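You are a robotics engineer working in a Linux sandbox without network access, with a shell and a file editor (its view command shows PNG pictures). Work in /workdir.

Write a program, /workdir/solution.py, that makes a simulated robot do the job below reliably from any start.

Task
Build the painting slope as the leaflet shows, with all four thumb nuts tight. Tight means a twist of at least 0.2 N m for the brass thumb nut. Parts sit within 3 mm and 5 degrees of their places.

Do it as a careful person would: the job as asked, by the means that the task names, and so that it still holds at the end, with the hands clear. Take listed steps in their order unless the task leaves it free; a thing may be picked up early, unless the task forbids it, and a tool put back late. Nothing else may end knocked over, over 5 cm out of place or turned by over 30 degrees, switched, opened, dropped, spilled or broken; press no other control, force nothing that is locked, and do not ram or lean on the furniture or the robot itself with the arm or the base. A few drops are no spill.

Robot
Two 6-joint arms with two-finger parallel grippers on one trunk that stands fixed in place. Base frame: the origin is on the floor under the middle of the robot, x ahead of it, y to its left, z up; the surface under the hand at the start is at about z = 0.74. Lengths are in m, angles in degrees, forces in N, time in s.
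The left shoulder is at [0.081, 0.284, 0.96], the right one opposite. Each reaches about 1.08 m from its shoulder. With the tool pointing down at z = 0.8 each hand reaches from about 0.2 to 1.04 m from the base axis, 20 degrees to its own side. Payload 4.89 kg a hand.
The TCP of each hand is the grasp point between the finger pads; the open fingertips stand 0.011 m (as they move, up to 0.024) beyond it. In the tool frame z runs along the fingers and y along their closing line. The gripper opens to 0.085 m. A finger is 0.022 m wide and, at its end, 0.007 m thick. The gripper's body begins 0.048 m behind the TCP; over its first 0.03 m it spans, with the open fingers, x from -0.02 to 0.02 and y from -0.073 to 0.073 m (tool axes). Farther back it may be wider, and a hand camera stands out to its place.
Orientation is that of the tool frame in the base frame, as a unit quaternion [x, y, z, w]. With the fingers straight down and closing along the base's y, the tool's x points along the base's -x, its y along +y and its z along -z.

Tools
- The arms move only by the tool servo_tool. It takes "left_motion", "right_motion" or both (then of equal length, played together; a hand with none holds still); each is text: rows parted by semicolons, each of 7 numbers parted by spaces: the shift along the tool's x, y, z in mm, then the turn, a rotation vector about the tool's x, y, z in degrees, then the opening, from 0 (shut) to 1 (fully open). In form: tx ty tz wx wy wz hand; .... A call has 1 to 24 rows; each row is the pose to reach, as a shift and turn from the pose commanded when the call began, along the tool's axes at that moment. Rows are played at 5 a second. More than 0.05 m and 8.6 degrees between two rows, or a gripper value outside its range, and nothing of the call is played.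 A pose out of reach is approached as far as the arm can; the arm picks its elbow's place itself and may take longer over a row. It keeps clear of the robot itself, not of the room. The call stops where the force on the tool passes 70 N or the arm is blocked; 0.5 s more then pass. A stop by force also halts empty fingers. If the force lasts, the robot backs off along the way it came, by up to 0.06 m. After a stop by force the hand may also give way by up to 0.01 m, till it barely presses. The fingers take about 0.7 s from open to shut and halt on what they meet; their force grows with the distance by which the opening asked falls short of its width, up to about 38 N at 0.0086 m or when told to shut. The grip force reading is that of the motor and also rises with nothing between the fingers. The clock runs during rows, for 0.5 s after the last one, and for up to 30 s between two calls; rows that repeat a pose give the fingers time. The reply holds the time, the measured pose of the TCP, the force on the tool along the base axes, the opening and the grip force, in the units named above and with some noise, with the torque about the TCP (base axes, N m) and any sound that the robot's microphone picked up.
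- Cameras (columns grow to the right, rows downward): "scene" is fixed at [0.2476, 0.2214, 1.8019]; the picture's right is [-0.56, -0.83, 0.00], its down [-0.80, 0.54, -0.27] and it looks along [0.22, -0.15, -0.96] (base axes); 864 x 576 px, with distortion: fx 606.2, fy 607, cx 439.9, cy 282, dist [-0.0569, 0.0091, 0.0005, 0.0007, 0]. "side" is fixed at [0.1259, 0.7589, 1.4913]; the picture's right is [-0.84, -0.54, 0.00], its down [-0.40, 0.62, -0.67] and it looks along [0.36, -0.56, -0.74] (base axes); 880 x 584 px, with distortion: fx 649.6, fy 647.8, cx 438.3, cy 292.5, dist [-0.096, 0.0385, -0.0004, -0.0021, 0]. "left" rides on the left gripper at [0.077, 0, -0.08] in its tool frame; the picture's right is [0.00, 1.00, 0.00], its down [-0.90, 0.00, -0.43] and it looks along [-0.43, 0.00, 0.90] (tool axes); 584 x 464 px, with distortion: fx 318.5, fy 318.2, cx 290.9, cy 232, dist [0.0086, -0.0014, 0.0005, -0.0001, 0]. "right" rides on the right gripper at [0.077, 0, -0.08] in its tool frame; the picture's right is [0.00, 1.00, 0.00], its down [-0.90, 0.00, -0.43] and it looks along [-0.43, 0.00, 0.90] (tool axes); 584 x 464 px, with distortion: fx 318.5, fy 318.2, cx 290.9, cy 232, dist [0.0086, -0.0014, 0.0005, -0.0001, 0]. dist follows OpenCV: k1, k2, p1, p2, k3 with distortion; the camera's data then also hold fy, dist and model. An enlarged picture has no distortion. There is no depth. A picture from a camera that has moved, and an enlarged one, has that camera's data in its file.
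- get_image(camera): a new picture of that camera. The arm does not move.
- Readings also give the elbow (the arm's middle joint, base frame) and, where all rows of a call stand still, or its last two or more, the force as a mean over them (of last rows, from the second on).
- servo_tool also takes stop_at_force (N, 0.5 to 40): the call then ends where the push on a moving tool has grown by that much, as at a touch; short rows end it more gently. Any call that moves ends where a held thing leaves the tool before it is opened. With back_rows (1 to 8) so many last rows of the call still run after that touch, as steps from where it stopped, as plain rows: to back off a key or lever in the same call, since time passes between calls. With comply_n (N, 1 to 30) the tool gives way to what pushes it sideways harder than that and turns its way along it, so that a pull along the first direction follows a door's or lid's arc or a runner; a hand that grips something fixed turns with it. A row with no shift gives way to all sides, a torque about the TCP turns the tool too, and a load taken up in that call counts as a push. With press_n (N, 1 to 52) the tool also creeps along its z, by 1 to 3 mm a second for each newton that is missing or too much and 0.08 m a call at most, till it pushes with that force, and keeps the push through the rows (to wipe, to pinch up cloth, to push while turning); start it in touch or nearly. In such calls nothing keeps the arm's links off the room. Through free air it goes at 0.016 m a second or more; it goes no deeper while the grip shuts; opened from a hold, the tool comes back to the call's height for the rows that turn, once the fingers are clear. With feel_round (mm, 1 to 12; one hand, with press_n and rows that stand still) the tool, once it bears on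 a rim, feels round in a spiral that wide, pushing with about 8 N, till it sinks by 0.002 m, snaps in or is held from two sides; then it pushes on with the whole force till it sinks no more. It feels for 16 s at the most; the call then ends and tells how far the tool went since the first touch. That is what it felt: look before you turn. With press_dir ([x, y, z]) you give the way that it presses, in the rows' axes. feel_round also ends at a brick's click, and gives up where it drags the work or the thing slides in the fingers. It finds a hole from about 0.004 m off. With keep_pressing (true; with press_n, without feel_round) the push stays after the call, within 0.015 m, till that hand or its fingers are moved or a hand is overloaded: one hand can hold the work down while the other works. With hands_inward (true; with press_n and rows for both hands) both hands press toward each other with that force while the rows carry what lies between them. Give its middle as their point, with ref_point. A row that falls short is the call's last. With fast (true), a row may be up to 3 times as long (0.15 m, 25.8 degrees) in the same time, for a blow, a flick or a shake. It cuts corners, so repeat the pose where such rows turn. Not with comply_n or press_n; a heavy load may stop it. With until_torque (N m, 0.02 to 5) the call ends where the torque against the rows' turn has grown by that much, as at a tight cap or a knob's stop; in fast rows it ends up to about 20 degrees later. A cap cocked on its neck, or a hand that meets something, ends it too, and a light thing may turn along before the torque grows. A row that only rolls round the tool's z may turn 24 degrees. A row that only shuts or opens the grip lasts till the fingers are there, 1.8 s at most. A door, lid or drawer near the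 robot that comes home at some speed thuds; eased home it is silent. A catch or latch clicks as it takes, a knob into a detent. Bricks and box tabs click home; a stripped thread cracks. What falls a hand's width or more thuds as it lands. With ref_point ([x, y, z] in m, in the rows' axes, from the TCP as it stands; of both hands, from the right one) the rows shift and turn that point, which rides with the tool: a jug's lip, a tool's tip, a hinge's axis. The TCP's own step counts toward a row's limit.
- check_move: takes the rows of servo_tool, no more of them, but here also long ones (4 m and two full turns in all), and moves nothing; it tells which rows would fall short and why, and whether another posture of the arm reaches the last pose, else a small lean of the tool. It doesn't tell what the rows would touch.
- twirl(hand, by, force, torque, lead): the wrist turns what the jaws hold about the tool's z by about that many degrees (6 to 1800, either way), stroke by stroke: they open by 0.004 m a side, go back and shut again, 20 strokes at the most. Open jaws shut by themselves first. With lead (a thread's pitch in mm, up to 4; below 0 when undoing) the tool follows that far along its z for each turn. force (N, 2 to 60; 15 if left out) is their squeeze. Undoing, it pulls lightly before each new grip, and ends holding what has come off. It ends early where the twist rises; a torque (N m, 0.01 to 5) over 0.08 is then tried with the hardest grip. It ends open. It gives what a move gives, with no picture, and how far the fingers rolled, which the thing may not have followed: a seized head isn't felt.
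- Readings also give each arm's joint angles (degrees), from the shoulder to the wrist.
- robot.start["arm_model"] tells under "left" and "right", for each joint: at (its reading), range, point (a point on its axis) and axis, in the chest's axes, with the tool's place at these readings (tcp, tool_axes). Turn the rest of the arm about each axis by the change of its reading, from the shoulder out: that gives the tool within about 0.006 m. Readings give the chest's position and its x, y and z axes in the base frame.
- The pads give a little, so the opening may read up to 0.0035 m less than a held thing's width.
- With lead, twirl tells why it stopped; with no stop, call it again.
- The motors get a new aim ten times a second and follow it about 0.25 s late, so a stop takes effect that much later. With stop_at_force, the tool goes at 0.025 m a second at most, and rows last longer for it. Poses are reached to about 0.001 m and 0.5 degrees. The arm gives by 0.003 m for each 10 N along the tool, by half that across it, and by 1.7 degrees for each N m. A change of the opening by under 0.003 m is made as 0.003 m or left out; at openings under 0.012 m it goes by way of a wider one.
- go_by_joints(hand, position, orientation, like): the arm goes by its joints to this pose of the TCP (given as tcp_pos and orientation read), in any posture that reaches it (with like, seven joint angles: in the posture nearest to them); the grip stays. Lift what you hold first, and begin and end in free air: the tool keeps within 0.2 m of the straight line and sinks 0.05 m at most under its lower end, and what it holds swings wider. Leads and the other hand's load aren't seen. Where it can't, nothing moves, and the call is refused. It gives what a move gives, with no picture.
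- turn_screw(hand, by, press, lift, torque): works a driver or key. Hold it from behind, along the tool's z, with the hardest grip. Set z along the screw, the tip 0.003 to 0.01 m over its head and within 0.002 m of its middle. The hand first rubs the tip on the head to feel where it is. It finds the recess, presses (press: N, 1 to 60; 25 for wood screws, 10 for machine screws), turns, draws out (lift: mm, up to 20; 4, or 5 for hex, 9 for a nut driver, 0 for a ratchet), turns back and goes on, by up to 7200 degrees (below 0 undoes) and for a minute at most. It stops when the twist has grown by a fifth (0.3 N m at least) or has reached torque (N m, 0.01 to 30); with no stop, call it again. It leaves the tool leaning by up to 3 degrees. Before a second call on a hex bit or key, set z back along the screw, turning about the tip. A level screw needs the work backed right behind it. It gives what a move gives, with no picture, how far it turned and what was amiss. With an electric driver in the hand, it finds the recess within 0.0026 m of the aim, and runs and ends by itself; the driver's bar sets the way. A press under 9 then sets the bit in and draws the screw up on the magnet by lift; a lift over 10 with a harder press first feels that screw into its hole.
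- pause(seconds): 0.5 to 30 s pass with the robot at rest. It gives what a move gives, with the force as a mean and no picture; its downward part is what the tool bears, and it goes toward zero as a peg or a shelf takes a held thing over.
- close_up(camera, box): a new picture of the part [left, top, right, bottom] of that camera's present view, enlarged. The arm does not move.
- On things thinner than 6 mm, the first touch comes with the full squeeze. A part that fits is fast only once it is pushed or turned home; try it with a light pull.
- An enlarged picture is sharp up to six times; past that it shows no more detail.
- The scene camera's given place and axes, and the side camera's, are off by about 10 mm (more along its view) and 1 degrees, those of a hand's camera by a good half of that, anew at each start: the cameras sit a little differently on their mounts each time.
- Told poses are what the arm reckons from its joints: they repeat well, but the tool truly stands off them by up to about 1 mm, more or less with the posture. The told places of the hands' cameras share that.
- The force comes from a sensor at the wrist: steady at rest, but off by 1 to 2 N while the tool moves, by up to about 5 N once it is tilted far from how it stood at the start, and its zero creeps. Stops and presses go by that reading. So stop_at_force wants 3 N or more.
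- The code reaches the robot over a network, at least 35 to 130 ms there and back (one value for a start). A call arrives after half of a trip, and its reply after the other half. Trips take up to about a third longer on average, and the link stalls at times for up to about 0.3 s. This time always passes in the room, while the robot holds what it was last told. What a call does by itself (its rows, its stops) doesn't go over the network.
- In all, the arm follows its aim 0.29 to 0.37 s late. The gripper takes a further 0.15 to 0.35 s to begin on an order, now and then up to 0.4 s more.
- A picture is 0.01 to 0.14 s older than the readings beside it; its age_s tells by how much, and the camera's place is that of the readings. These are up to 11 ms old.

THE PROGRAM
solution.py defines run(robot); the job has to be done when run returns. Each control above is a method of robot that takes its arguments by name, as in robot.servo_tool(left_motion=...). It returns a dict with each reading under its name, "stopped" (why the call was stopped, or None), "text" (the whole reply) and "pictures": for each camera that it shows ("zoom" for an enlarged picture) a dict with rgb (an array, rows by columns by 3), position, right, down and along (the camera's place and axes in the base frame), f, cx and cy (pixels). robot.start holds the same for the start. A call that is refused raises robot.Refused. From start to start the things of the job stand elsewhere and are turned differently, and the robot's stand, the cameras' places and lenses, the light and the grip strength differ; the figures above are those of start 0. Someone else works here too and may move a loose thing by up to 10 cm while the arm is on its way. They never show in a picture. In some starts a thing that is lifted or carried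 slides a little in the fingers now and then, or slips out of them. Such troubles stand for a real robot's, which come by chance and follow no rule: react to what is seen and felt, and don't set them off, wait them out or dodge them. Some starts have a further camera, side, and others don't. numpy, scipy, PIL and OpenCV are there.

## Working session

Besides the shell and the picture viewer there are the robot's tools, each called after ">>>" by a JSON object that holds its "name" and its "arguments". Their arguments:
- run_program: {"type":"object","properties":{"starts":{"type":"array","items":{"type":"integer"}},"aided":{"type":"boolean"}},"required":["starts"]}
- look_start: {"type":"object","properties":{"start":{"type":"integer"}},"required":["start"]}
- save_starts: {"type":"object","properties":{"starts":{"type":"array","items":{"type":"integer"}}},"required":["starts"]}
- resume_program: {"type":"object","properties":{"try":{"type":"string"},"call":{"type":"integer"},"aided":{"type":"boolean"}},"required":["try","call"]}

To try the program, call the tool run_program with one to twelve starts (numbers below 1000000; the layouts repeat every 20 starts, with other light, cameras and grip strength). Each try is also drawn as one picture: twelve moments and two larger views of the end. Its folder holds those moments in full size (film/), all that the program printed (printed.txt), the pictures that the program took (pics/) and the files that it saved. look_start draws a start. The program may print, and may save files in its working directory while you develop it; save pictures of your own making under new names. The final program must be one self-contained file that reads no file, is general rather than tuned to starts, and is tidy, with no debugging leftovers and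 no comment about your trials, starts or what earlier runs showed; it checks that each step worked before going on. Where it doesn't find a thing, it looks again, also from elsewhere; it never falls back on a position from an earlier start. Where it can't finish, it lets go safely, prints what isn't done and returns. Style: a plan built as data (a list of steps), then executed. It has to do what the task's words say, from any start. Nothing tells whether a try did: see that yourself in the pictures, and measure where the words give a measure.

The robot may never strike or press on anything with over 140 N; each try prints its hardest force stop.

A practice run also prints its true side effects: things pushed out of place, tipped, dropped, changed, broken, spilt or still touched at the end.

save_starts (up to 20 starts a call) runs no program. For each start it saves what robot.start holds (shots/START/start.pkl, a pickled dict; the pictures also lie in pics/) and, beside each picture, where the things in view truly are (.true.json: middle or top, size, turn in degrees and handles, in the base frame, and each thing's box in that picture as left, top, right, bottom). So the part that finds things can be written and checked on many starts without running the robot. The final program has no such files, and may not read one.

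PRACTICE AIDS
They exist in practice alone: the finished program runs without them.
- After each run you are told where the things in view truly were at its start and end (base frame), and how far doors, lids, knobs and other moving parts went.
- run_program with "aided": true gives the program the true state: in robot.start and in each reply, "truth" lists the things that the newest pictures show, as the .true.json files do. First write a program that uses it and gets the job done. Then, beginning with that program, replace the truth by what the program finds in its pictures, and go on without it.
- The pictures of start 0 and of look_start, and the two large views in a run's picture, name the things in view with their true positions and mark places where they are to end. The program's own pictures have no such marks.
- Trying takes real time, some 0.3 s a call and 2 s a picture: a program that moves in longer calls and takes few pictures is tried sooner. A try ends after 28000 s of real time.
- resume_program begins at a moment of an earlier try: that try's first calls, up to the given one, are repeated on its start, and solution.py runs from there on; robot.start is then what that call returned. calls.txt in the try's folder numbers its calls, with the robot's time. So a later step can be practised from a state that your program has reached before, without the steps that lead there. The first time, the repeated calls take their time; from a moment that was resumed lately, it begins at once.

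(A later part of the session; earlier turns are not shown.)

>>> {"name": "run_program", "arguments": {"starts": [13,0,1,2,3,4,5,6], "aided": true}}

```text
start 13: the program ran to its end; ended at 4 s after 2 calls; force stops 0; side effects: none; picture: runs/017_start13/film.png
truly, at the start (base frame, m): slope base middle [0.659, -0.057, 0.758], turned 20.0 degrees; sloping cheek middle [0.6, -0.22, 0.793], turned -90.0 degrees; sloping cheek middle [0.6, -0.275, 0.793], turned -90.0 degrees; notched tie bar middle [0.6, -0.325, 0.761], turned 0.0 degrees; beech slat middle [0.59, 0.118, 0.753], turned 0.0 degrees; beech slat middle [0.664, 0.359, 0.744], turned -179.0 degrees; beech slat middle [0.498, 0.2, 0.753], turned -5.0 degrees; beech slat middle [0.59, 0.265, 0.753], turned 0.0 degrees; beech slat middle [0.59, 0.314, 0.753], turned 0.0 degrees; thick ledge middle [0.465, -0.045, 0.761], turned -90.0 degrees; thin rail middle [0.412, -0.045, 0.755], turned -90.0 degrees; brass thumb nut middle [0.45, -0.38, 0.756], turned 90.0 degrees; brass thumb nut middle [0.678, -0.429, 0.749], turned 19.0 degrees; brass thumb nut middle [0.568, -0.394, 0.756], turned -62.0 degrees; brass thumb nut middle [0.694, -0.37, 0.756], turned 69.0 degrees; grey drawing board middle [0.56, -0.04, 0.748], turned -90.0 degrees
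truly, at the end (base frame, m): slope base middle [0.659, -0.057, 0.758], turned 20.0 degrees; sloping cheek middle [0.6, -0.22, 0.793], turned -90.0 degrees; sloping cheek middle [0.6, -0.275, 0.793], turned -90.0 degrees; notched tie bar middle [0.6, -0.325, 0.761], turned 0.0 degrees; beech slat middle [0.59, 0.118, 0.753], turned 0.0 degrees; beech slat middle [0.664, 0.359, 0.744], turned -179.0 degrees; beech slat middle [0.498, 0.2, 0.753], turned -5.0 degrees; beech slat middle [0.59, 0.265, 0.753], turned 0.0 degrees; beech slat middle [0.59, 0.314, 0.753], turned 0.0 degrees; thick ledge middle [0.465, -0.045, 0.761], turned -90.0 degrees; thin rail middle [0.412, -0.045, 0.755], turned -90.0 degrees; brass thumb nut middle [0.45, -0.38, 0.756], turned 90.0 degrees; brass thumb nut middle [0.678, -0.429, 0.749], turned 19.0 degrees; brass thumb nut middle [0.568, -0.394, 0.756], turned -62.0 degrees; brass thumb nut middle [0.694, -0.37, 0.756], turned 69.0 degrees; grey drawing board middle [0.56, -0.04, 0.748], turned -90.0 degrees

start 0: the program ran to its end; ended at 4 s after 2 calls; force stops 0; side effects: none; picture: runs/017_start0/film.png
truly, at the start (base frame, m): slope base middle [0.565, 0.105, 0.758], turned -90.0 degrees; sloping cheek middle [0.55, -0.07, 0.793], turned -90.0 degrees; sloping cheek middle [0.55, -0.125, 0.793], turned -90.0 degrees; notched tie bar middle [0.55, -0.175, 0.761], turned 0.0 degrees; beech slat middle [0.54, 0.268, 0.753], turned 0.0 degrees; beech slat middle [0.54, 0.317, 0.753], turned 0.0 degrees; beech slat middle [0.54, 0.366, 0.753], turned 0.0 degrees; beech slat middle [0.54, 0.415, 0.753], turned 0.0 degrees; beech slat middle [0.461, 0.486, 0.753], turned 171.0 degrees; thick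 ledge middle [0.415, 0.105, 0.761], turned -90.0 degrees; thin rail middle [0.322, 0.246, 0.751], turned -92.0 degrees; brass thumb nut middle [0.4, -0.23, 0.756], turned 90.0 degrees; brass thumb nut middle [0.348, -0.138, 0.756], turned -74.0 degrees; brass thumb nut middle [0.53, -0.23, 0.756], turned 90.0 degrees; brass thumb nut middle [0.661, -0.214, 0.756], turned -143.0 degrees; blue painting shirt middle [0.545, 0.65, 0.77], its own corners (two of the hem, then the upper outer ends) [[0.622, 0.629, 0.742], [0.556, 0.679, 0.744], [0.557, 0.736, 0.741], [0.6, 0.561, 0.741]], the middle of its top edge [0.446, 0.675, 0.749], 18% lying open
truly, at the end (base frame, m): slope base middle [0.565, 0.105, 0.758], turned -90.0 degrees; sloping cheek middle [0.55, -0.07, 0.793], turned -90.0 degrees; sloping cheek middle [0.55, -0.125, 0.793], turned -90.0 degrees; notched tie bar middle [0.55, -0.175, 0.761], turned 0.0 degrees; beech slat middle [0.54, 0.268, 0.753], turned 0.0 degrees; beech slat middle [0.54, 0.317, 0.753], turned 0.0 degrees; beech slat middle [0.54, 0.366, 0.753], turned 0.0 degrees; beech slat middle [0.54, 0.415, 0.753], turned 0.0 degrees; beech slat middle [0.461, 0.486, 0.753], turned 171.0 degrees; thick ledge middle [0.415, 0.105, 0.761], turned -90.0 degrees; thin rail middle [0.322, 0.246, 0.751], turned -92.0 degrees; brass thumb nut middle [0.4, -0.23, 0.756], turned 90.0 degrees; brass thumb nut middle [0.348, -0.138, 0.756], turned -74.0 degrees; brass thumb nut middle [0.53, -0.23, 0.756], turned 90.0 degrees; brass thumb nut middle [0.661, -0.214, 0.756], turned -143.0 degrees; blue painting shirt middle [0.545, 0.65, 0.77], its own corners (two of the hem, then the upper outer ends) [[0.622, 0.629, 0.742], [0.556, 0.679, 0.744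], [0.557, 0.736, 0.741], [0.6, 0.561, 0.741]], the middle of its top edge [0.446, 0.675, 0.749], 18% lying open

start 1: the program ran to its end; ended at 4 s after 2 calls; force stops 0; side effects: none; picture: runs/017_start1/film.png
truly, at the start (base frame, m): slope base middle [0.706, 0.096, 0.758], turned 18.0 degrees; sloping cheek middle [0.664, -0.065, 0.793], turned -89.0 degrees; sloping cheek middle [0.665, -0.12, 0.793], turned -89.0 degrees; notched tie bar middle [0.666, -0.17, 0.761], turned 1.0 degrees; beech slat middle [0.649, 0.272, 0.753], turned 1.0 degrees; beech slat middle [0.648, 0.321, 0.753], turned 1.0 degrees; beech slat middle [0.475, 0.314, 0.753], turned -83.0 degrees; beech slat middle [0.646, 0.419, 0.753], turned 1.0 degrees; beech slat middle [0.59, 0.502, 0.749], turned 1.0 degrees; thick ledge middle [0.526, 0.107, 0.761], turned -89.0 degrees; thin rail middle [0.473, 0.03, 0.755], turned -87.0 degrees; brass thumb nut middle [0.517, -0.228, 0.756], turned 91.0 degrees; brass thumb nut middle [0.446, -0.258, 0.752], turned -112.0 degrees; brass thumb nut middle [0.618, -0.231, 0.756], turned 105.0 degrees; brass thumb nut middle [0.737, -0.251, 0.756], turned 45.0 degrees; grey drawing board middle [0.621, 0.114, 0.748], turned -89.0 degrees
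truly, at the end (base frame, m): slope base middle [0.706, 0.096, 0.758], turned 18.0 degrees; sloping cheek middle [0.664, -0.065, 0.793], turned -89.0 degrees; sloping cheek middle [0.665, -0.12, 0.793], turned -89.0 degrees; notched tie bar middle [0.666, -0.17, 0.761], turned 1.0 degrees; beech slat middle [0.649, 0.272, 0.753], turned 1.0 degrees; beech slat middle [0.648, 0.321, 0.753], turned 1.0 degrees; beech slat middle [0.475, 0.314, 0.753], turned -83.0 degrees; beech slat middle [0.646, 0.419, 0.753], turned 1.0 degrees; beech slat middle [0.59, 0.502, 0.749], turned 1.0 degrees; thick ledge middle [0.526, 0.107, 0.761], turned -89.0 degrees; thin rail middle [0.473, 0.03, 0.755], turned -87.0 degrees; brass thumb nut middle [0.517, -0.228, 0.756], turned 91.0 degrees; brass thumb nut middle [0.446, -0.258, 0.752], turned -112.0 degrees; brass thumb nut middle [0.618, -0.231, 0.756], turned 105.0 degrees; brass thumb nut middle [0.737, -0.251, 0.756], turned 45.0 degrees; grey drawing board middle [0.621, 0.114, 0.748], turned -89.0 degrees

start 2: the program ran to its end; ended at 4 s after 2 calls; force stops 0; side effects: none; picture: runs/017_start2/film.png
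truly, at the start (base frame, m): slope base middle [0.665, -0.045, 0.758], turned -90.0 degrees; sloping cheek middle [0.65, -0.22, 0.793], turned -90.0 degrees; sloping cheek middle [0.65, -0.275, 0.793], turned -90.0 degrees; notched tie bar middle [0.65, -0.325, 0.761], turned 0.0 degrees; beech slat middle [0.64, 0.118, 0.753], turned 0.0 degrees; beech slat middle [0.64, 0.167, 0.753], turned 0.0 degrees; beech slat middle [0.518, 0.215, 0.753], turned 174.0 degrees; beech slat middle [0.64, 0.265, 0.753], turned 0.0 degrees; beech slat middle [0.64, 0.314, 0.753], turned 0.0 degrees; thick ledge middle [0.515, -0.045, 0.761], turned -90.0 degrees; thin rail middle [0.462, -0.045, 0.755], turned -90.0 degrees; brass thumb nut middle [0.5, -0.38, 0.756], turned 90.0 degrees; brass thumb nut middle [0.443, -0.349, 0.756], turned 51.0 degrees; brass thumb nut middle [0.621, -0.372, 0.756], turned -103.0 degrees; brass thumb nut middle [0.597, -0.43, 0.749], turned -93.0 degrees; clear pane middle [0.689, -0.695, 0.777], turned -90.0 degrees
truly, at the end (base frame, m): slope base middle [0.665, -0.045, 0.758], turned -90.0 degrees; sloping cheek middle [0.65, -0.22, 0.793], turned -90.0 degrees; sloping cheek middle [0.65, -0.275, 0.793], turned -90.0 degrees; notched tie bar middle [0.65, -0.325, 0.761], turned 0.0 degrees; beech slat middle [0.64, 0.118, 0.753], turned 0.0 degrees; beech slat middle [0.64, 0.167, 0.753], turned 0.0 degrees; beech slat middle [0.518, 0.215, 0.753], turned 174.0 degrees; beech slat middle [0.64, 0.265, 0.753], turned 0.0 degrees; beech slat middle [0.64, 0.314, 0.753], turned 0.0 degrees; thick ledge middle [0.515, -0.045, 0.761], turned -90.0 degrees; thin rail middle [0.462, -0.045, 0.755], turned -90.0 degrees; brass thumb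 nut middle [0.5, -0.38, 0.756], turned 90.0 degrees; brass thumb nut middle [0.443, -0.349, 0.756], turned 51.0 degrees; brass thumb nut middle [0.621, -0.372, 0.756], turned -103.0 degrees; brass thumb nut middle [0.597, -0.43, 0.749], turned -93.0 degrees; clear pane middle [0.689, -0.695, 0.777], turned -90.0 degrees

start 3: the program ran to its end; ended at 4 s after 2 calls; force stops 0; side effects: none; picture: runs/017_start3/film.png
truly, at the start (base frame, m): slope base middle [0.604, 0.018, 0.758], turned 9.0 degrees; sloping cheek middle [0.55, -0.17, 0.793], turned -90.0 degrees; sloping cheek middle [0.55, -0.225, 0.793], turned -90.0 degrees; notched tie bar middle [0.55, -0.275, 0.761], turned 0.0 degrees; beech slat middle [0.54, 0.168, 0.753], turned 0.0 degrees; beech slat middle [0.54, 0.217, 0.753], turned 0.0 degrees; beech slat middle [0.54, 0.266, 0.753], turned 0.0 degrees; beech slat middle [0.54, 0.315, 0.753], turned 0.0 degrees; beech slat middle [0.542, 0.426, 0.744], turned -11.0 degrees; thick ledge middle [0.415, 0.005, 0.761], turned -90.0 degrees; thin rail middle [0.362, 0.005, 0.755], turned -90.0 degrees; brass thumb nut middle [0.4, -0.33, 0.756], turned 90.0 degrees; brass thumb nut middle [0.681, -0.347, 0.756], turned 20.0 degrees; brass thumb nut middle [0.533, -0.358, 0.756], turned 125.0 degrees; brass thumb nut middle [0.63, -0.315, 0.756], turned 65.0 degrees; grey drawing board middle [0.51, 0.01, 0.748], turned -90.0 degrees
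truly, at the end (base frame, m): slope base middle [0.604, 0.018, 0.758], turned 9.0 degrees; sloping cheek middle [0.55, -0.17, 0.793], turned -90.0 degrees; sloping cheek middle [0.55, -0.225, 0.793], turned -90.0 degrees; notched tie bar middle [0.55, -0.275, 0.761], turned 0.0 degrees; beech slat middle [0.54, 0.168, 0.753], turned 0.0 degrees; beech slat middle [0.54, 0.217, 0.753], turned 0.0 degrees; beech slat middle [0.54, 0.266, 0.753], turned 0.0 degrees; beech slat middle [0.54, 0.315, 0.753], turned 0.0 degrees; beech slat middle [0.542, 0.426, 0.744], turned -11.0 degrees; thick ledge middle [0.415, 0.005, 0.761], turned -90.0 degrees; thin rail middle [0.362, 0.005, 0.755], turned -90.0 degrees; brass thumb nut middle [0.4, -0.33, 0.756], turned 90.0 degrees; brass thumb nut middle [0.681, -0.347, 0.756], turned 20.0 degrees; brass thumb nut middle [0.533, -0.358, 0.756], turned 125.0 degrees; brass thumb nut middle [0.63, -0.315, 0.756], turned 65.0 degrees; grey drawing board middle [0.51, 0.01, 0.748], turned -90.0 degrees

start 4: the program ran to its end; ended at 4 s after 2 calls; force stops 0; side effects: none; picture: runs/017_start4/film.png
truly, at the start (base frame, m): slope base middle [0.615, -0.045, 0.758], turned -90.0 degrees; sloping cheek middle [0.6, -0.22, 0.793], turned -90.0 degrees; sloping cheek middle [0.6, -0.275, 0.793], turned -90.0 degrees; notched tie bar middle [0.6, -0.325, 0.761], turned 0.0 degrees; beech slat middle [0.59, 0.118, 0.753], turned 0.0 degrees; beech slat middle [0.59, 0.167, 0.753], turned 0.0 degrees; beech slat middle [0.59, 0.216, 0.753], turned 0.0 degrees; beech slat middle [0.59, 0.265, 0.753], turned 0.0 degrees; beech slat middle [0.59, 0.314, 0.753], turned 0.0 degrees; thick ledge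 middle [0.465, -0.045, 0.761], turned -90.0 degrees; thin rail middle [0.399, -0.198, 0.755], turned -99.0 degrees; brass thumb nut middle [0.45, -0.38, 0.756], turned 90.0 degrees; brass thumb nut middle [0.459, -0.261, 0.756], turned 3.0 degrees; brass thumb nut middle [0.569, -0.396, 0.756], turned -93.0 degrees; brass thumb nut middle [0.692, -0.384, 0.756], turned 82.0 degrees; grey drawing board middle [0.56, -0.04, 0.748], turned -90.0 degrees
truly, at the end (base frame, m): slope base middle [0.615, -0.045, 0.758], turned -90.0 degrees; sloping cheek middle [0.6, -0.22, 0.793], turned -90.0 degrees; sloping cheek middle [0.6, -0.275, 0.793], turned -90.0 degrees; notched tie bar middle [0.6, -0.325, 0.761], turned 0.0 degrees; beech slat middle [0.59, 0.118, 0.753], turned 0.0 degrees; beech slat middle [0.59, 0.167, 0.753], turned 0.0 degrees; beech slat middle [0.59, 0.216, 0.753], turned 0.0 degrees; beech slat middle [0.59, 0.265, 0.753], turned 0.0 degrees; beech slat middle [0.59, 0.314, 0.753], turned 0.0 degrees; thick ledge middle [0.465, -0.045, 0.761], turned -90.0 degrees; thin rail middle [0.399, -0.198, 0.755], turned -99.0 degrees; brass thumb nut middle [0.45, -0.38, 0.756], turned 90.0 degrees; brass thumb nut middle [0.459, -0.261, 0.756], turned 3.0 degrees; brass thumb nut middle [0.569, -0.396, 0.756], turned -93.0 degrees; brass thumb nut middle [0.692, -0.384, 0.756], turned 82.0 degrees; grey drawing board middle [0.56, -0.04, 0.748], turned -90.0 degrees

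start 5: the program ran to its end; ended at 4 s after 2 calls; force stops 0; side effects: none; picture: runs/017_start5/film.png
truly, at the start (base frame, m): slope base middle [0.665, 0.105, 0.758], turned -90.0 degrees; sloping cheek middle [0.65, -0.07, 0.793], turned -90.0 degrees; sloping cheek middle [0.65, -0.125, 0.793], turned -90.0 degrees; notched tie bar middle [0.777, -0.274, 0.761], turned 91.0 degrees; beech slat middle [0.64, 0.268, 0.753], turned 0.0 degrees; beech slat middle [0.64, 0.317, 0.753], turned 0.0 degrees; beech slat middle [0.64, 0.366, 0.753], turned 0.0 degrees; beech slat middle [0.64, 0.415, 0.753], turned 0.0 degrees; beech slat middle [0.716, 0.493, 0.753], turned 13.0 degrees; thick ledge middle [0.515, 0.105, 0.761], turned -90.0 degrees; thin rail middle [0.462, 0.105, 0.755], turned -90.0 degrees; brass thumb nut middle [0.5, -0.23, 0.756], turned 90.0 degrees; brass thumb nut middle [0.453, -0.113, 0.756], turned -177.0 degrees; brass thumb nut middle [0.601, -0.256, 0.756], turned 178.0 degrees; brass thumb nut middle [0.52, -0.132, 0.756], turned 159.0 degrees; blue painting shirt middle [0.645, 0.65, 0.77], its own corners (two of the hem, then the upper outer ends) [[0.722, 0.629, 0.742], [0.656, 0.679, 0.744], [0.657, 0.736, 0.741], [0.7, 0.561, 0.741]], the middle of its top edge [0.546, 0.675, 0.749], 18% lying open
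truly, at the end (base frame, m): slope base middle [0.665, 0.105, 0.758], turned -90.0 degrees; sloping cheek middle [0.65, -0.07, 0.793], turned -90.0 degrees; sloping cheek middle [0.65, -0.125, 0.793], turned -90.0 degrees; notched tie bar middle [0.777, -0.274, 0.761], turned 91.0 degrees; beech slat middle [0.64, 0.268, 0.753], turned 0.0 degrees; beech slat middle [0.64, 0.317, 0.753], turned 0.0 degrees; beech slat middle [0.64, 0.366, 0.753], turned 0.0 degrees; beech slat middle [0.64, 0.415, 0.753], turned 0.0 degrees; beech slat middle [0.716, 0.493, 0.753], turned 13.0 degrees; thick ledge middle [0.515, 0.105, 0.761], turned -90.0 degrees; thin rail middle [0.462, 0.105, 0.755], turned -90.0 degrees; brass thumb nut middle [0.5, -0.23, 0.756], turned 90.0 degrees; brass thumb nut middle [0.453, -0.113, 0.756], turned -177.0 degrees; brass thumb nut middle [0.601, -0.256, 0.756], turned 178.0 degrees; brass thumb nut middle [0.52, -0.132, 0.756], turned 159.0 degrees; blue painting shirt middle [0.645, 0.65, 0.77], its own corners (two of the hem, then the upper outer ends) [[0.722, 0.629, 0.742], [0.656, 0.679, 0.744], [0.657, 0.736, 0.741], [0.7, 0.561, 0.741]], the middle of its top edge [0.546, 0.675, 0.749], 18% lying open

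start 6: the program ran to its end; ended at 4 s after 2 calls; force stops 0; side effects: none; picture: runs/017_start6/film.png
truly, at the start (base frame, m): slope base middle [0.571, -0.002, 0.758], turned -175.0 degrees; sloping cheek middle [0.548, -0.172, 0.793], turned -88.0 degrees; sloping cheek middle [0.549, -0.227, 0.793], turned -88.0 degrees; notched tie bar middle [0.551, -0.277, 0.761], turned 2.0 degrees; beech slat middle [0.528, 0.165, 0.753], turned 2.0 degrees; beech slat middle [0.527, 0.214, 0.753], turned 2.0 degrees; beech slat middle [0.473, 0.255, 0.753], turned 177.0 degrees; beech slat middle [0.524, 0.312, 0.753], turned 2.0 degrees; beech slat middle [0.522, 0.361, 0.753], turned 2.0 degrees; thick ledge middle [0.408, -0.001, 0.761], turned -88.0 degrees; thin rail middle [0.355, -0.003, 0.755], turned -88.0 degrees; brass thumb nut middle [0.402, -0.337, 0.756], turned 92.0 degrees; brass thumb nut middle [0.68, -0.365, 0.756], turned -52.0 degrees; brass thumb nut middle [0.511, -0.332, 0.756], turned 12.0 degrees; brass thumb nut middle [0.38, -0.255, 0.756], turned -125.0 degrees; grey drawing board middle [0.502, 0.006, 0.748], turned -88.0 degrees
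truly, at the end (base frame, m): slope base middle [0.571, -0.002, 0.758], turned -175.0 degrees; sloping cheek middle [0.548, -0.172, 0.793], turned -88.0 degrees; sloping cheek middle [0.549, -0.227, 0.793], turned -88.0 degrees; notched tie bar middle [0.551, -0.277, 0.761], turned 2.0 degrees; beech slat middle [0.528, 0.165, 0.753], turned 2.0 degrees; beech slat middle [0.527, 0.214, 0.753], turned 2.0 degrees; beech slat middle [0.473, 0.255, 0.753], turned 177.0 degrees; beech slat middle [0.524, 0.312, 0.753], turned 2.0 degrees; beech slat middle [0.522, 0.361, 0.753], turned 2.0 degrees; thick ledge middle [0.408, -0.001, 0.761], turned -88.0 degrees; thin rail middle [0.355, -0.003, 0.755], turned -88.0 degrees; brass thumb nut middle [0.402, -0.337, 0.756], turned 92.0 degrees; brass thumb nut middle [0.68, -0.365, 0.756], turned -52.0 degrees; brass thumb nut middle [0.511, -0.332, 0.756], turned 12.0 degrees; brass thumb nut middle [0.38, -0.255, 0.756], turned -125.0 degrees; grey drawing board middle [0.502, 0.006, 0.748], turned -88.0 degrees
```

```bash
cd /workdir; grep . runs/017*/grip.txt
```

```text
runs/017_start0/grip.txt:30.8 20.7 0.0
runs/017_start1/grip.txt:28.7 28.7 0.0
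runs/017_start13/grip.txt:16.4 18.9 0.0
runs/017_start2/grip.txt:20.9 20.6 0.0
runs/017_start3/grip.txt:23.9 24.0 0.0
runs/017_start4/grip.txt:28.9 33.2 0.0
runs/017_start5/grip.txt:22.8 23.4 0.0
runs/017_start6/grip.txt:19.7 19.6 0.0
```

```bash
cd /workdir && ls -la . src dev && wc -l src/* && cat src/a_geometry.py src/b_vision.py
```

```text
.:
total 36
drwxr-xr-x  8 agent agent 4096 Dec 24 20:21 .
drwxr-xr-x 22 root  root  4096 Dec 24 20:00 ..
drwxr-xr-x  3 agent agent 4096 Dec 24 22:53 dev
drwxr-xr-x  2 agent agent 4096 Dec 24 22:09 pics
drwxr-xr-x 50 agent agent 4096 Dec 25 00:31 runs
drwxr-xr-x 22 agent agent 4096 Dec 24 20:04 shots
-rw-r--r--  1 agent agent  301 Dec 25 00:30 solution.py
drwxr-xr-x  3 agent agent 4096 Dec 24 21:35 src
drwxr-xr-x  3 agent agent 4096 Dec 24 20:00 start0

dev:
total 116
drwxr-xr-x 3 agent agent 4096 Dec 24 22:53 .
drwxr-xr-x 8 agent agent 4096 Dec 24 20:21 ..
drwxr-xr-x 2 agent agent 4096 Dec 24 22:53 __pycache__
-rw-r--r-- 1 agent agent 1386 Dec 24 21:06 col.py
-rw-r--r-- 1 agent agent  913 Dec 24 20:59 data.py
-rw-r--r-- 1 agent agent 2727 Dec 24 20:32 draw.py
-rw-r--r-- 1 agent agent  651 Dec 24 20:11 dump.py
-rw-r--r-- 1 agent agent 2122 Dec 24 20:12 fit0.py
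-rw-r--r-- 1 agent agent 1427 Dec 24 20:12 m1.py
-rw-r--r-- 1 agent agent 1279 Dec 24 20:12 m2.py
-rw-r--r-- 1 agent agent 2613 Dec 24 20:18 m3.py
-rw-r--r-- 1 agent agent  828 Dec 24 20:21 m4.py
-rw-r--r-- 1 agent agent 1180 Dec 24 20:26 m5.py
-rw-r--r-- 1 agent agent  939 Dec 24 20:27 m6.py
-rw-r--r-- 1 agent agent 2911 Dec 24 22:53 main.py
-rw-r--r-- 1 agent agent 1019 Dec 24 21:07 mat.py
-rw-r--r-- 1 agent agent  554 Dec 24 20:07 mont.py
-rw-r--r-- 1 agent agent 2260 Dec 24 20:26 rec.py
-rw-r--r-- 1 agent agent  363 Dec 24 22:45 show.py
-rw-r--r-- 1 agent agent  838 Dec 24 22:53 sumr.py
-rw-r--r-- 1 agent agent  651 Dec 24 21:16 t2.py
-rw-r--r-- 1 agent agent 1548 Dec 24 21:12 t3.py
-rw-r--r-- 1 agent agent  817 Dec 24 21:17 t4.py
-rw-r--r-- 1 agent agent  757 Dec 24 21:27 t5.py
-rw-r--r-- 1 agent agent 1753 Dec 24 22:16 t_find.py
-rw-r--r-- 1 agent agent 1320 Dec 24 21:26 t_insp.py
-rw-r--r-- 1 agent agent 1363 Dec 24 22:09 t_nut.py
-rw-r--r-- 1 agent agent  542 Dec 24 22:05 tr.py
-rw-r--r-- 1 agent agent 2328 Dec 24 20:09 x0.py

src:
total 116
drwxr-xr-x 3 agent agent  4096 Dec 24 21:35 .
drwxr-xr-x 8 agent agent  4096 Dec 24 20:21 ..
drwxr-xr-x 2 agent agent  4096 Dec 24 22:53 __pycache__
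-rw-r--r-- 1 agent agent 13521 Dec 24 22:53 a_geometry.py
-rw-r--r-- 1 agent agent 10879 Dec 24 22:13 b_vision.py
-rw-r--r-- 1 agent agent  6451 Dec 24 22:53 c_hand.py
-rw-r--r-- 1 agent agent 17756 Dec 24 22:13 d_find.py
-rw-r--r-- 1 agent agent 12622 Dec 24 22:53 e_plan.py
-rw-r--r-- 1 agent agent 31913 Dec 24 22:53 f_build.py
      0 src/__pycache__
    335 src/a_geometry.py
    220 src/b_vision.py
    137 src/c_hand.py
    308 src/d_find.py
    258 src/e_plan.py
    597 src/f_build.py
   1855 totalwc: src/__pycache__: Is a directory
```

```bash
cd /workdir && cat src/c_hand.py
```

```text
from b_vision import *  # build: drop


# ---------------------------------------------------------------- the hands

DOWN = pose(np.diag([-1.0, 1.0, -1.0]))
CAMERA_IN_TOOL = pose(np.c_[(0, 1, 0), (-0.90238, 0, -0.43094), (-0.43094, 0, 0.90238)], (77, 0, -80))
FULL_GAP = 85.3


class Setback(Exception):
    """A step did not work this time."""


def yaw_of(tool):
    """How far the tool is turned about the vertical from its usual way of pointing down."""
    _, _, z, w = Rotation.from_matrix((tool @ DOWN)[:3, :3]).as_quat(canonical=True)
    return np.degrees(2 * np.arctan2(z, w))


def tool_at(position, yaw=0.0, lean=0.0):
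    """The tool pointing down, turned by yaw, its tip swung toward its camera's side by lean."""
    return pose(None, position) @ spin(Z, yaw) @ spin(Y, lean) @ DOWN


def tool_viewing(point, distance, yaw=0.0, lean=15.0):
    """The tool pose whose camera has the point in the middle of its picture."""
    camera = tool_at((0, 0, 0), yaw, lean) @ CAMERA_IN_TOOL
    return tool_at(point - camera[:3, 2] * distance - camera[:3, 3], yaw, lean)


def between(a, b, step, turn):
    """Poses from a (left out) to b, turning about the vertical the way that the wrist can."""
    yaws = yaw_of(a), yaw_of(b)
    leans = [to_twist(spin(Z, -yaw) @ tool @ DOWN)[3:] for yaw, tool in zip(yaws, (a, b))]
    travel, swing = norm(b[:3, 3] - a[:3, 3]), np.hypot(yaws[1] - yaws[0], norm(leans[1] - leans[0]))
    count = int(max(1, np.ceil(travel / step), np.ceil(swing / turn)))
    return [pose(None, (1 - k) * a[:3, 3] + k * b[:3, 3]) @ spin(Z, (1 - k) * yaws[0] + k * yaws[1])
            @ from_twist(np.r_[0, 0, 0, (1 - k) * leans[0] + k * leans[1]]) @ DOWN
            for k in np.arange(1, count + 1) / count]


class Hand:
    """One arm with its gripper and camera. aim is the pose last commanded, pose the one read."""

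    def __init__(self, robot, side):
        self.robot, self.side = robot, side
        self.sign = 1 if side == "left" else -1
        self.camera = Camera(side)
        self.opening = 1.0
        self.load = None          # the thing in the fingers, with its pose in the tool frame
        self.bias = np.zeros(3)   # from the position that is read to the one that pictures tell
        self.read(robot.start)
        self.lose_aim()
        self.shoulder = np.array([60, 420 * self.sign, 960])

    def reaches(self, tool, spare=0.0):
        """Whether the arm can put the tool there without being stretched, folded or wrung."""
        wrist = apply(tool, (0, 0, -242)) - self.shoulder
        out, from_other_arm = norm(wrist[:2]), norm(wrist[:2] + (0, 2 * self.shoulder[1]))
        if out < 330 + spare or from_other_arm < 255 + spare:
            return False
        bearing = heading(wrist) + self.sign * np.degrees(np.arcsin(134 / out))
        across = spin(Z, bearing)[:3, 1]
        forearm_end = wrist + self.sign * 134 * across - 100 * unit(np.cross(tool[:3, 2], across))
        return norm(forearm_end) < 808 - spare and abs(yaw_of(tool) - bearing) < 165

    def read(self, reply):
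        reading = {key[len(self.side) + 1:]: value for key, value in reply.items()
                   if key.startswith(self.side + "_")}
        self.pose = pose(Rotation.from_quat(reading["orientation"]).as_matrix(),
                         np.array(reading["tcp_pos"]) * 1000 + self.bias)
        self.gap = reading["finger_gap"] * 1000
        self.force = np.array(reading.get("mean force", reading["ft_force"]), float)
        self.torque = np.array(reading["torque"], float)
        return reply

    def lose_aim(self):
        """After a call that ends where the robot decides, its aim is known only from the reading."""
        self.aim, self.landings, self.landed = self.pose.copy(), 0, False

    def rows(self, poses):
        return "; ".join(" ".join(f"{value:.3f}" for value in (*to_twist(inv(self.aim) @ p), self.opening))
                         for p in poses)

    def play(self, poses, **options):
        """Runs through the poses; returns why the robot stopped, or None."""
        for first in range(0, len(poses), 24):
            part = poses[first:first + 24]
            reply = self.read(self.robot.servo_tool(**{self.side + "_motion": self.rows(part)}, **options))
            stopped = reply["stopped"] or ("out of reach" if "out of reach" in reply["text"] else None)
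            if stopped or "press_n" in options or "comply_n" in options:
                self.lose_aim()
            else:
                self.aim, self.landed = part[-1].copy(), False
            if stopped:
                return stopped

    def go(self, *targets, step=40.0, turn=7.0, **options):
        poses = [self.aim]
        for target in targets:
            poses += between(poses[-1], target, step, turn)
        return self.play(poses[1:] + [poses[-1]] * 2, **options)

    def fly(self, *targets, **options):
        """A move through free air."""
        stopped = self.go(*targets, **options)
        if stopped:
            raise Setback(f"the {self.side} arm was stopped: {stopped}")
        self.landed = True

    def feel(self, *targets):
        """A slow move that should be free, but ends at a light touch; tilting upsets the force reading."""
        tilting = max(angle(self.aim[:3, 2], target[:3, 2]) for target in targets)
        self.fly(*targets, stop_at_force=4 + 0.08 * tilting)

    def grip(self, gap):
        self.opening = float(np.clip(gap / FULL_GAP, 0, 1))
        self.play([self.aim] * 2)

    def rest(self, seconds=0.5):
        self.read(self.robot.pause(seconds=seconds))

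    def look(self, box=None):
        """A picture from the hand's camera, of all that it sees or enlarged to a box of that."""
        if box is None:
            picture = self.robot.get_image(camera=self.side)["pictures"][self.side]
        else:
            picture = self.robot.close_up(camera=self.side, box=[int(v) for v in box])["pictures"]["zoom"]
        view = View(self.camera, picture)
        told = view.told @ inv(CAMERA_IN_TOOL)
        self.bias, self.pose = self.bias + (told - self.pose)[:3, 3], told
        if self.landed:           # the arm lands a little off each time, but on its aim on average
            self.landings, self.landed = min(self.landings + 1, 3), False
            self.aim = self.aim @ from_twist(to_twist(inv(self.aim) @ told) / self.landings)
        view.gripper = Thing(finger_shape(self.gap), self.pose)
        return view
```

```bash
cd /workdir && cat src/a_geometry.py
```

```text
"""Builds the painting slope: cheeks, tie bar, slats, rails and thumb nuts, in the leaflet's order.

Lengths are in mm and angles in degrees; a pose is a 4 x 4 matrix in the robot's base frame.
Parts are found in overview pictures, measured by fitting their edges in hand camera pictures,
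set in under force stops, and checked in their places before the next step begins.
"""
import contextlib
import functools
import itertools
import re
from dataclasses import dataclass, field

import cv2
import numpy as np
from scipy.spatial import ConvexHull, cKDTree
from scipy.spatial.transform import Rotation

inv, norm = np.linalg.inv, np.linalg.norm
X, Y, Z = np.eye(3)


# ---------------------------------------------------------------- poses

def pose(rotation=None, position=(0, 0, 0)):
    matrix = np.eye(4)
    matrix[:3, 3] = position
    if rotation is not None:
        matrix[:3, :3] = rotation
    return matrix


def shift(x=0.0, y=0.0, z=0.0):
    return pose(None, (x, y, z))


def spin(axis, degrees):
    return pose(Rotation.from_rotvec(np.asarray(axis) * degrees, degrees=True).as_matrix())


def from_twist(twist):
    """The pose that is a shift (three numbers) and a rotation vector (three more) away."""
    return pose(Rotation.from_rotvec(twist[3:], degrees=True).as_matrix(), twist[:3])


def to_twist(matrix):
    return np.r_[matrix[:3, 3], Rotation.from_matrix(matrix[:3, :3]).as_rotvec(degrees=True)]


def apart(a, b):
    """Distance and angle between two poses."""
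    twist = to_twist(inv(a) @ b)
    return norm(twist[:3]), norm(twist[3:])


def apply(matrix, points):
    return np.asarray(points, float) @ matrix[:3, :3].T + matrix[:3, 3]


def unit(vectors):
    return vectors / np.maximum(norm(vectors, axis=-1, keepdims=True), 1e-9)


def heading(vector):
    return np.degrees(np.arctan2(vector[1], vector[0]))


def angle(a, b):
    return np.degrees(np.arccos(np.clip(unit(a) @ unit(b), -1, 1)))


def frame(x_axis, z_axis, position=(0, 0, 0)):
    """The pose with this z axis and its x axis as near to x_axis as that allows."""
    z_axis = unit(np.asarray(z_axis, float))
    y_axis = unit(np.cross(z_axis, x_axis))
    return pose(np.c_[np.cross(y_axis, z_axis), y_axis, z_axis], position)


def circle(centre, axis, radius, count):
    across = frame(X if abs(axis[0]) < 0.9 else Y, axis)[:3, :2].T
    turns = np.linspace(0, 2 * np.pi, count, endpoint=False)
    return centre + radius * np.c_[np.cos(turns), np.sin(turns)] @ across


def corners(xs, ys, zs):
    return np.array(list(itertools.product(xs, ys, zs)), float)


# ---------------------------------------------------------------- shapes

class Shape:
    """A rigid thing: edges and round posts to look for, and the convex solids that it fills."""

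    def __init__(self, name=""):
        self.name = name
        self.points = self.tangents = self.corners = np.zeros((0, 3))
        self.marks = np.zeros(0, bool)
        self.posts, self.solids = [], []

    def trace(self, points, tangents, mark=False):
        self.points = np.r_[self.points, points]
        self.tangents = np.r_[self.tangents, np.broadcast_to(tangents, points.shape)]
        self.marks = np.r_[self.marks, np.full(len(points), mark)]

    def edge(self, a, b, mark=False):
        a, b = np.array(a, float), np.array(b, float)
        length = norm(b - a)
        if length > 4:
            places = np.linspace(1.8, length - 1.8, int(3 + length / 6))
            self.trace(a + np.outer(places, unit(b - a)), unit(b - a), mark)

    def outline(self, points, mark=False):
        for a, b in zip(points, np.roll(points, -1, axis=0)):
            self.edge(a, b, mark)

    def ring(self, centre, axis, radius, mark=False):
        points = circle(np.array(centre, float), axis, radius, int(10 + 2.5 * radius))
        self.trace(points, unit(np.cross(axis, points - centre)), mark)

    def solid(self, points):
        points = np.array(points, float)
        self.corners = np.r_[self.corners, points]
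        self.solids.append(np.unique(ConvexHull(points).equations.round(5), axis=0))

    def plate(self, profile, thickness, pieces=None):
        """A profile in x and z, drawn out along y; pieces are its convex parts."""
        faces = [[(x, side * thickness / 2, z) for x, z in profile] for side in (-1, 1)]
        for face in faces:
            self.outline(face)
        for a, b in zip(*faces):
            self.edge(a, b)
        for piece in pieces or [profile]:
            self.solid([(x, side * thickness / 2, z) for x, z in piece for side in (-1, 1)])

    def post(self, foot, axis, length, radius):
        foot = np.array(foot, float)
        self.posts.append((foot, axis, length, radius))
        self.solid(np.r_[circle(foot, axis, radius, 10),
                         circle(foot + axis * length, axis, radius, 10)])

    def add(self, other, place):
        """Takes in another shape that stands at this place."""
        turned = place[:3, :3].T
        self.points = np.r_[self.points, apply(place, other.points)]
        self.tangents = np.r_[self.tangents, other.tangents @ turned]
        self.marks = np.r_[self.marks, other.marks]
        self.corners = np.r_[self.corners, apply(place, other.corners)]
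        self.posts += [(apply(place, foot), axis @ turned, *size) for foot, axis, *size in other.posts]
        self.solids += [planes @ inv(place) for planes in other.solids]

    @property
    def surface(self):
        return np.r_[self.points, self.corners]

    @property
    def middle(self):
        return (self.corners.min(axis=0) + self.corners.max(axis=0)) / 2

    def inner(self):
        """Points at random a little under the surface."""
        points = np.random.default_rng(0).uniform(self.corners.min(axis=0), self.corners.max(axis=0), (20000, 3))
        depths = -self.clearance(points)
        return points[(depths > 1.5) & (depths < 5)][:200]

    def edges_from(self, eye):
        """Points, tangents and marks of all edges, with the posts' outlines as seen from eye."""
        points, tangents = [self.points], [self.tangents]
        for foot, axis, length, radius in self.posts:
            toward = eye - foot - axis * ((eye - foot) @ axis)
            lean = radius / max(norm(toward), radius)
            places = np.linspace(1, length - 1.5, int(3 + length / 4))
            if lean < 0.4:
                for side in (-1, 1):
                    out = lean * unit(toward) + side * np.sqrt(1 - lean ** 2) * np.cross(axis, unit(toward))
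                    points.append(foot + radius * out + np.outer(places, axis))
                    tangents.append(np.tile(axis, (len(places), 1)))
        points, tangents = np.concatenate(points), np.concatenate(tangents)
        return points, tangents, np.r_[self.marks, np.zeros(len(points) - len(self.marks), bool)]

    def hides(self, eye, points, grow=-0.15):
        """Which of the points the solids hide from eye."""
        hidden = np.zeros(len(points), bool)
        for planes in self.solids:
            outside = planes[:, :3] @ eye + planes[:, 3] - grow
            rate = (points - eye) @ planes[:, :3].T
            crossing = -outside / np.where(abs(rate) < 1e-9, 1e-9, rate)
            enters = np.where(rate < 0, crossing, 0).max(axis=1)
            leaves = np.where(rate >= 0, crossing, 1).min(axis=1)
            hidden |= enters < np.minimum(leaves, 1)
        return hidden

    def clearance(self, points):
        """How far each point is outside the solids, at least; below zero inside."""
        return np.min([(points @ planes[:, :3].T + planes[:, 3]).max(axis=1)
                       for planes in self.solids], axis=0)


def rectangle(left, right, low, high):
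    return [(left, low), (right, low), (right, high), (left, high)]


SLOPE = 15.0
SPAN = 90.0                      # from the middle of a bar to each cheek
BAR_END = 115.0
TENON_X, TENON_LENGTH = 55.0, 11.0
LOW_SEAT, SLOPE_END, CHEEK_END = 16.0, 68.0, 96.0
NOTCH_X, NOTCH_FLOOR = 13.15, 21.8
PEG_XS, PEG_LENGTH = 26.27 * np.arange(-2, 3), 7.7
STUD_X = 82.0
PEG_AXIS = spin(Y, -SLOPE)[:3, 2]


def cheek_height(x):
    return LOW_SEAT + (np.clip(x, -SLOPE_END, SLOPE_END) + SLOPE_END) * np.tan(np.radians(SLOPE))


STUD_TOPS = {-STUD_X: LOW_SEAT + 36.5, STUD_X: cheek_height(STUD_X) + 24.5}


def base_shape():
    """Origin in the middle of the top face, x up the slope."""
    shape = Shape("base")
    shape.plate(rectangle(-105, 105, -18, 0), 240)
    for x, y, z in corners((-TENON_X, TENON_X), (-SPAN, SPAN), (0,)):
        shape.outline([(x + a, y + b, z) for a, b in rectangle(-15.3, 15.3, -5.3, 5.3)], mark=True)
    return shape


def cheek_shape():
    """Origin in the middle of the underside, x toward the high end."""
    shape = Shape("cheek")
    left, right = NOTCH_X - 5.3, NOTCH_X + 5.3
    top = {x: (x, cheek_height(x)) for x in (-CHEEK_END, -SLOPE_END, left, right, SLOPE_END, CHEEK_END)}
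    shape.plate([(-CHEEK_END, 0), (CHEEK_END, 0), top[CHEEK_END], top[SLOPE_END], top[right],
                 (right, NOTCH_FLOOR), (left, NOTCH_FLOOR), top[left], top[-SLOPE_END], top[-CHEEK_END]], 14,
                [rectangle(-CHEEK_END, CHEEK_END, 0, LOW_SEAT), rectangle(left - 1, right + 1, 0, NOTCH_FLOOR),
                 [(-SLOPE_END, 0), (left, 0), top[left], top[-SLOPE_END]],
                 [(right, 0), (CHEEK_END, 0), top[CHEEK_END], top[SLOPE_END], top[right]]])
    for x in (-TENON_X, TENON_X):
        shape.plate(rectangle(x - 15, x + 15, -TENON_LENGTH, 0), 10)
    for x in PEG_XS:
        foot = np.array([x, 0, cheek_height(x)])
        shape.post(foot, PEG_AXIS, PEG_LENGTH, 2.92)
        shape.ring(foot, PEG_AXIS, 2.92)
        shape.ring(foot + PEG_AXIS * (PEG_LENGTH - 0.8), PEG_AXIS, 2.92, mark=True)
    for x, stud_top in STUD_TOPS.items():
        shape.post((x, 0, cheek_height(x)), Z, stud_top - cheek_height(x), 2.92)
        shape.ring((x, 0, stud_top - 0.8), Z, 2.92)
    return shape


def tie_shape():
    """Origin in the middle, x along it, the notches open toward -z."""
    shape = Shape("tie bar")
    inner, outer = SPAN - 7.3, SPAN + 7.3
    half = [(inner, -12), (inner, 0), (outer, 0), (outer, -12), (BAR_END, -12), (BAR_END, 12)]
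    shape.plate(half + [(-x, z) for x, z in half[::-1]], 10,
                [rectangle(-BAR_END, BAR_END, 0, 12), rectangle(-inner, inner, -12, 12),
                 rectangle(outer, BAR_END, -12, 12), rectangle(-BAR_END, -outer, -12, 12)])
    return shape


def bar_shape(name, width, thickness, hole):
    """Origin in the middle, x along it, the holes along z."""
    shape = Shape(name)
    shape.plate(rectangle(-BAR_END, BAR_END, -thickness / 2, thickness / 2), width)
    for centre in corners((-SPAN, SPAN), (0,), (-thickness / 2, thickness / 2)):
        shape.ring(centre, Z, hole / 2, mark=True)
    return shape


def nut_shape():
    """Origin in the middle of the knurled wheel, the boss toward -z."""
    shape = Shape("nut")
    shape.post((0, 0, -5), Z, 10, 12.8)
    shape.post((0, 0, -9), Z, 4, 8)
    for z, radius in ((5, 12.3), (-4.2, 12.7), (-9, 8)):
        shape.ring((0, 0, z), Z, radius)
    for z, radius in ((5, 3), (-9, 3.3)):
        shape.ring((0, 0, z), Z, radius, mark=True)
    return shape


def plate_shape(name, profile, length):
    shape = Shape(name)
    shape.plate(profile, length)
    return shape


BASE, CHEEK, TIE, NUT = base_shape(), cheek_shape(), tie_shape(), nut_shape()
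SLAT = bar_shape("slat", 20, 9, 6.8)
RAIL = bar_shape("thin rail", 24, 12, 7.0)
LEDGE = bar_shape("thick ledge", 24, 24, 7.0)
MAT = plate_shape("mat", rectangle(-175, 175, -9, 0), 760)
LEAFLET = plate_shape("leaflet", [(0, 0), (193, 0), (96.5, 265)], 420)


def symmetries(shape):
    """The turns after which a part is the same as before."""
    if shape is NUT:
        return [spin(Z, turn) for turn in range(0, 360, 15)]
    return [np.eye(4), spin(Z, 180), spin(X, 180), spin(Y, 180)][:{CHEEK: 1, TIE: 2}.get(shape, 4)]


def fingertip(gap):
    """How far the fingertips stand beyond the TCP: they swing on parallel links."""
    return np.sqrt(57.5 ** 2 - (gap / 2 - 5.7) ** 2) - 33.0


def finger_shape(gap):
    """The fingers and their links in the tool frame, when they are this far apart."""
    shape = Shape("fingers")
    face, tip = gap / 2, fingertip(gap)
    for side in (-1, 1):
        flip = np.array([1, side, 1])
        shape.solid(corners((-11, 11), (face, face + 7), (tip - 37.5, tip)) * flip)
        shape.solid(np.r_[corners((-7.5, 7.5), (face + 6, face + 13), (tip - 6,)),
                          corners((-7.5, 7.5), (face + 6, face + 16), (tip - 10, tip - 38))] * flip)
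        shape.solid(corners((-14, 14), (face + 1.5, face + 31), (tip - 57, tip - 39)) * flip)
        shape.solid(np.r_[corners((-19.5, 19.5), (face + 1.5, face + 13), (tip - 39, tip - 50)),
                          corners((-19.5, 19.5), (5, 20), (-80,))] * flip)
        shape.solid(np.r_[corners((-14, 14), (face + 20, face + 31), (tip - 46,)),
                          corners((-14, 14), (30, face + 38), (-80,))] * flip)
    return shape


@functools.cache
def hand_shape(gap):
    """The fingers with the gripper's body, its camera and the wrist."""
    shape = finger_shape(gap)
    shape.solid(np.r_[corners((-20, 20), (-45, 45), (-48,)), corners((-38, 38), (-45, 45), (-80, -150))])
    shape.solid(corners((55, 100), (-22, 22), (-72, -130)))
    shape.solid(corners((-70, -35), (-25, 25), (-80, -130)))
    shape.post((0, 0, -150), -Z, 150, 55)
    return shape
```

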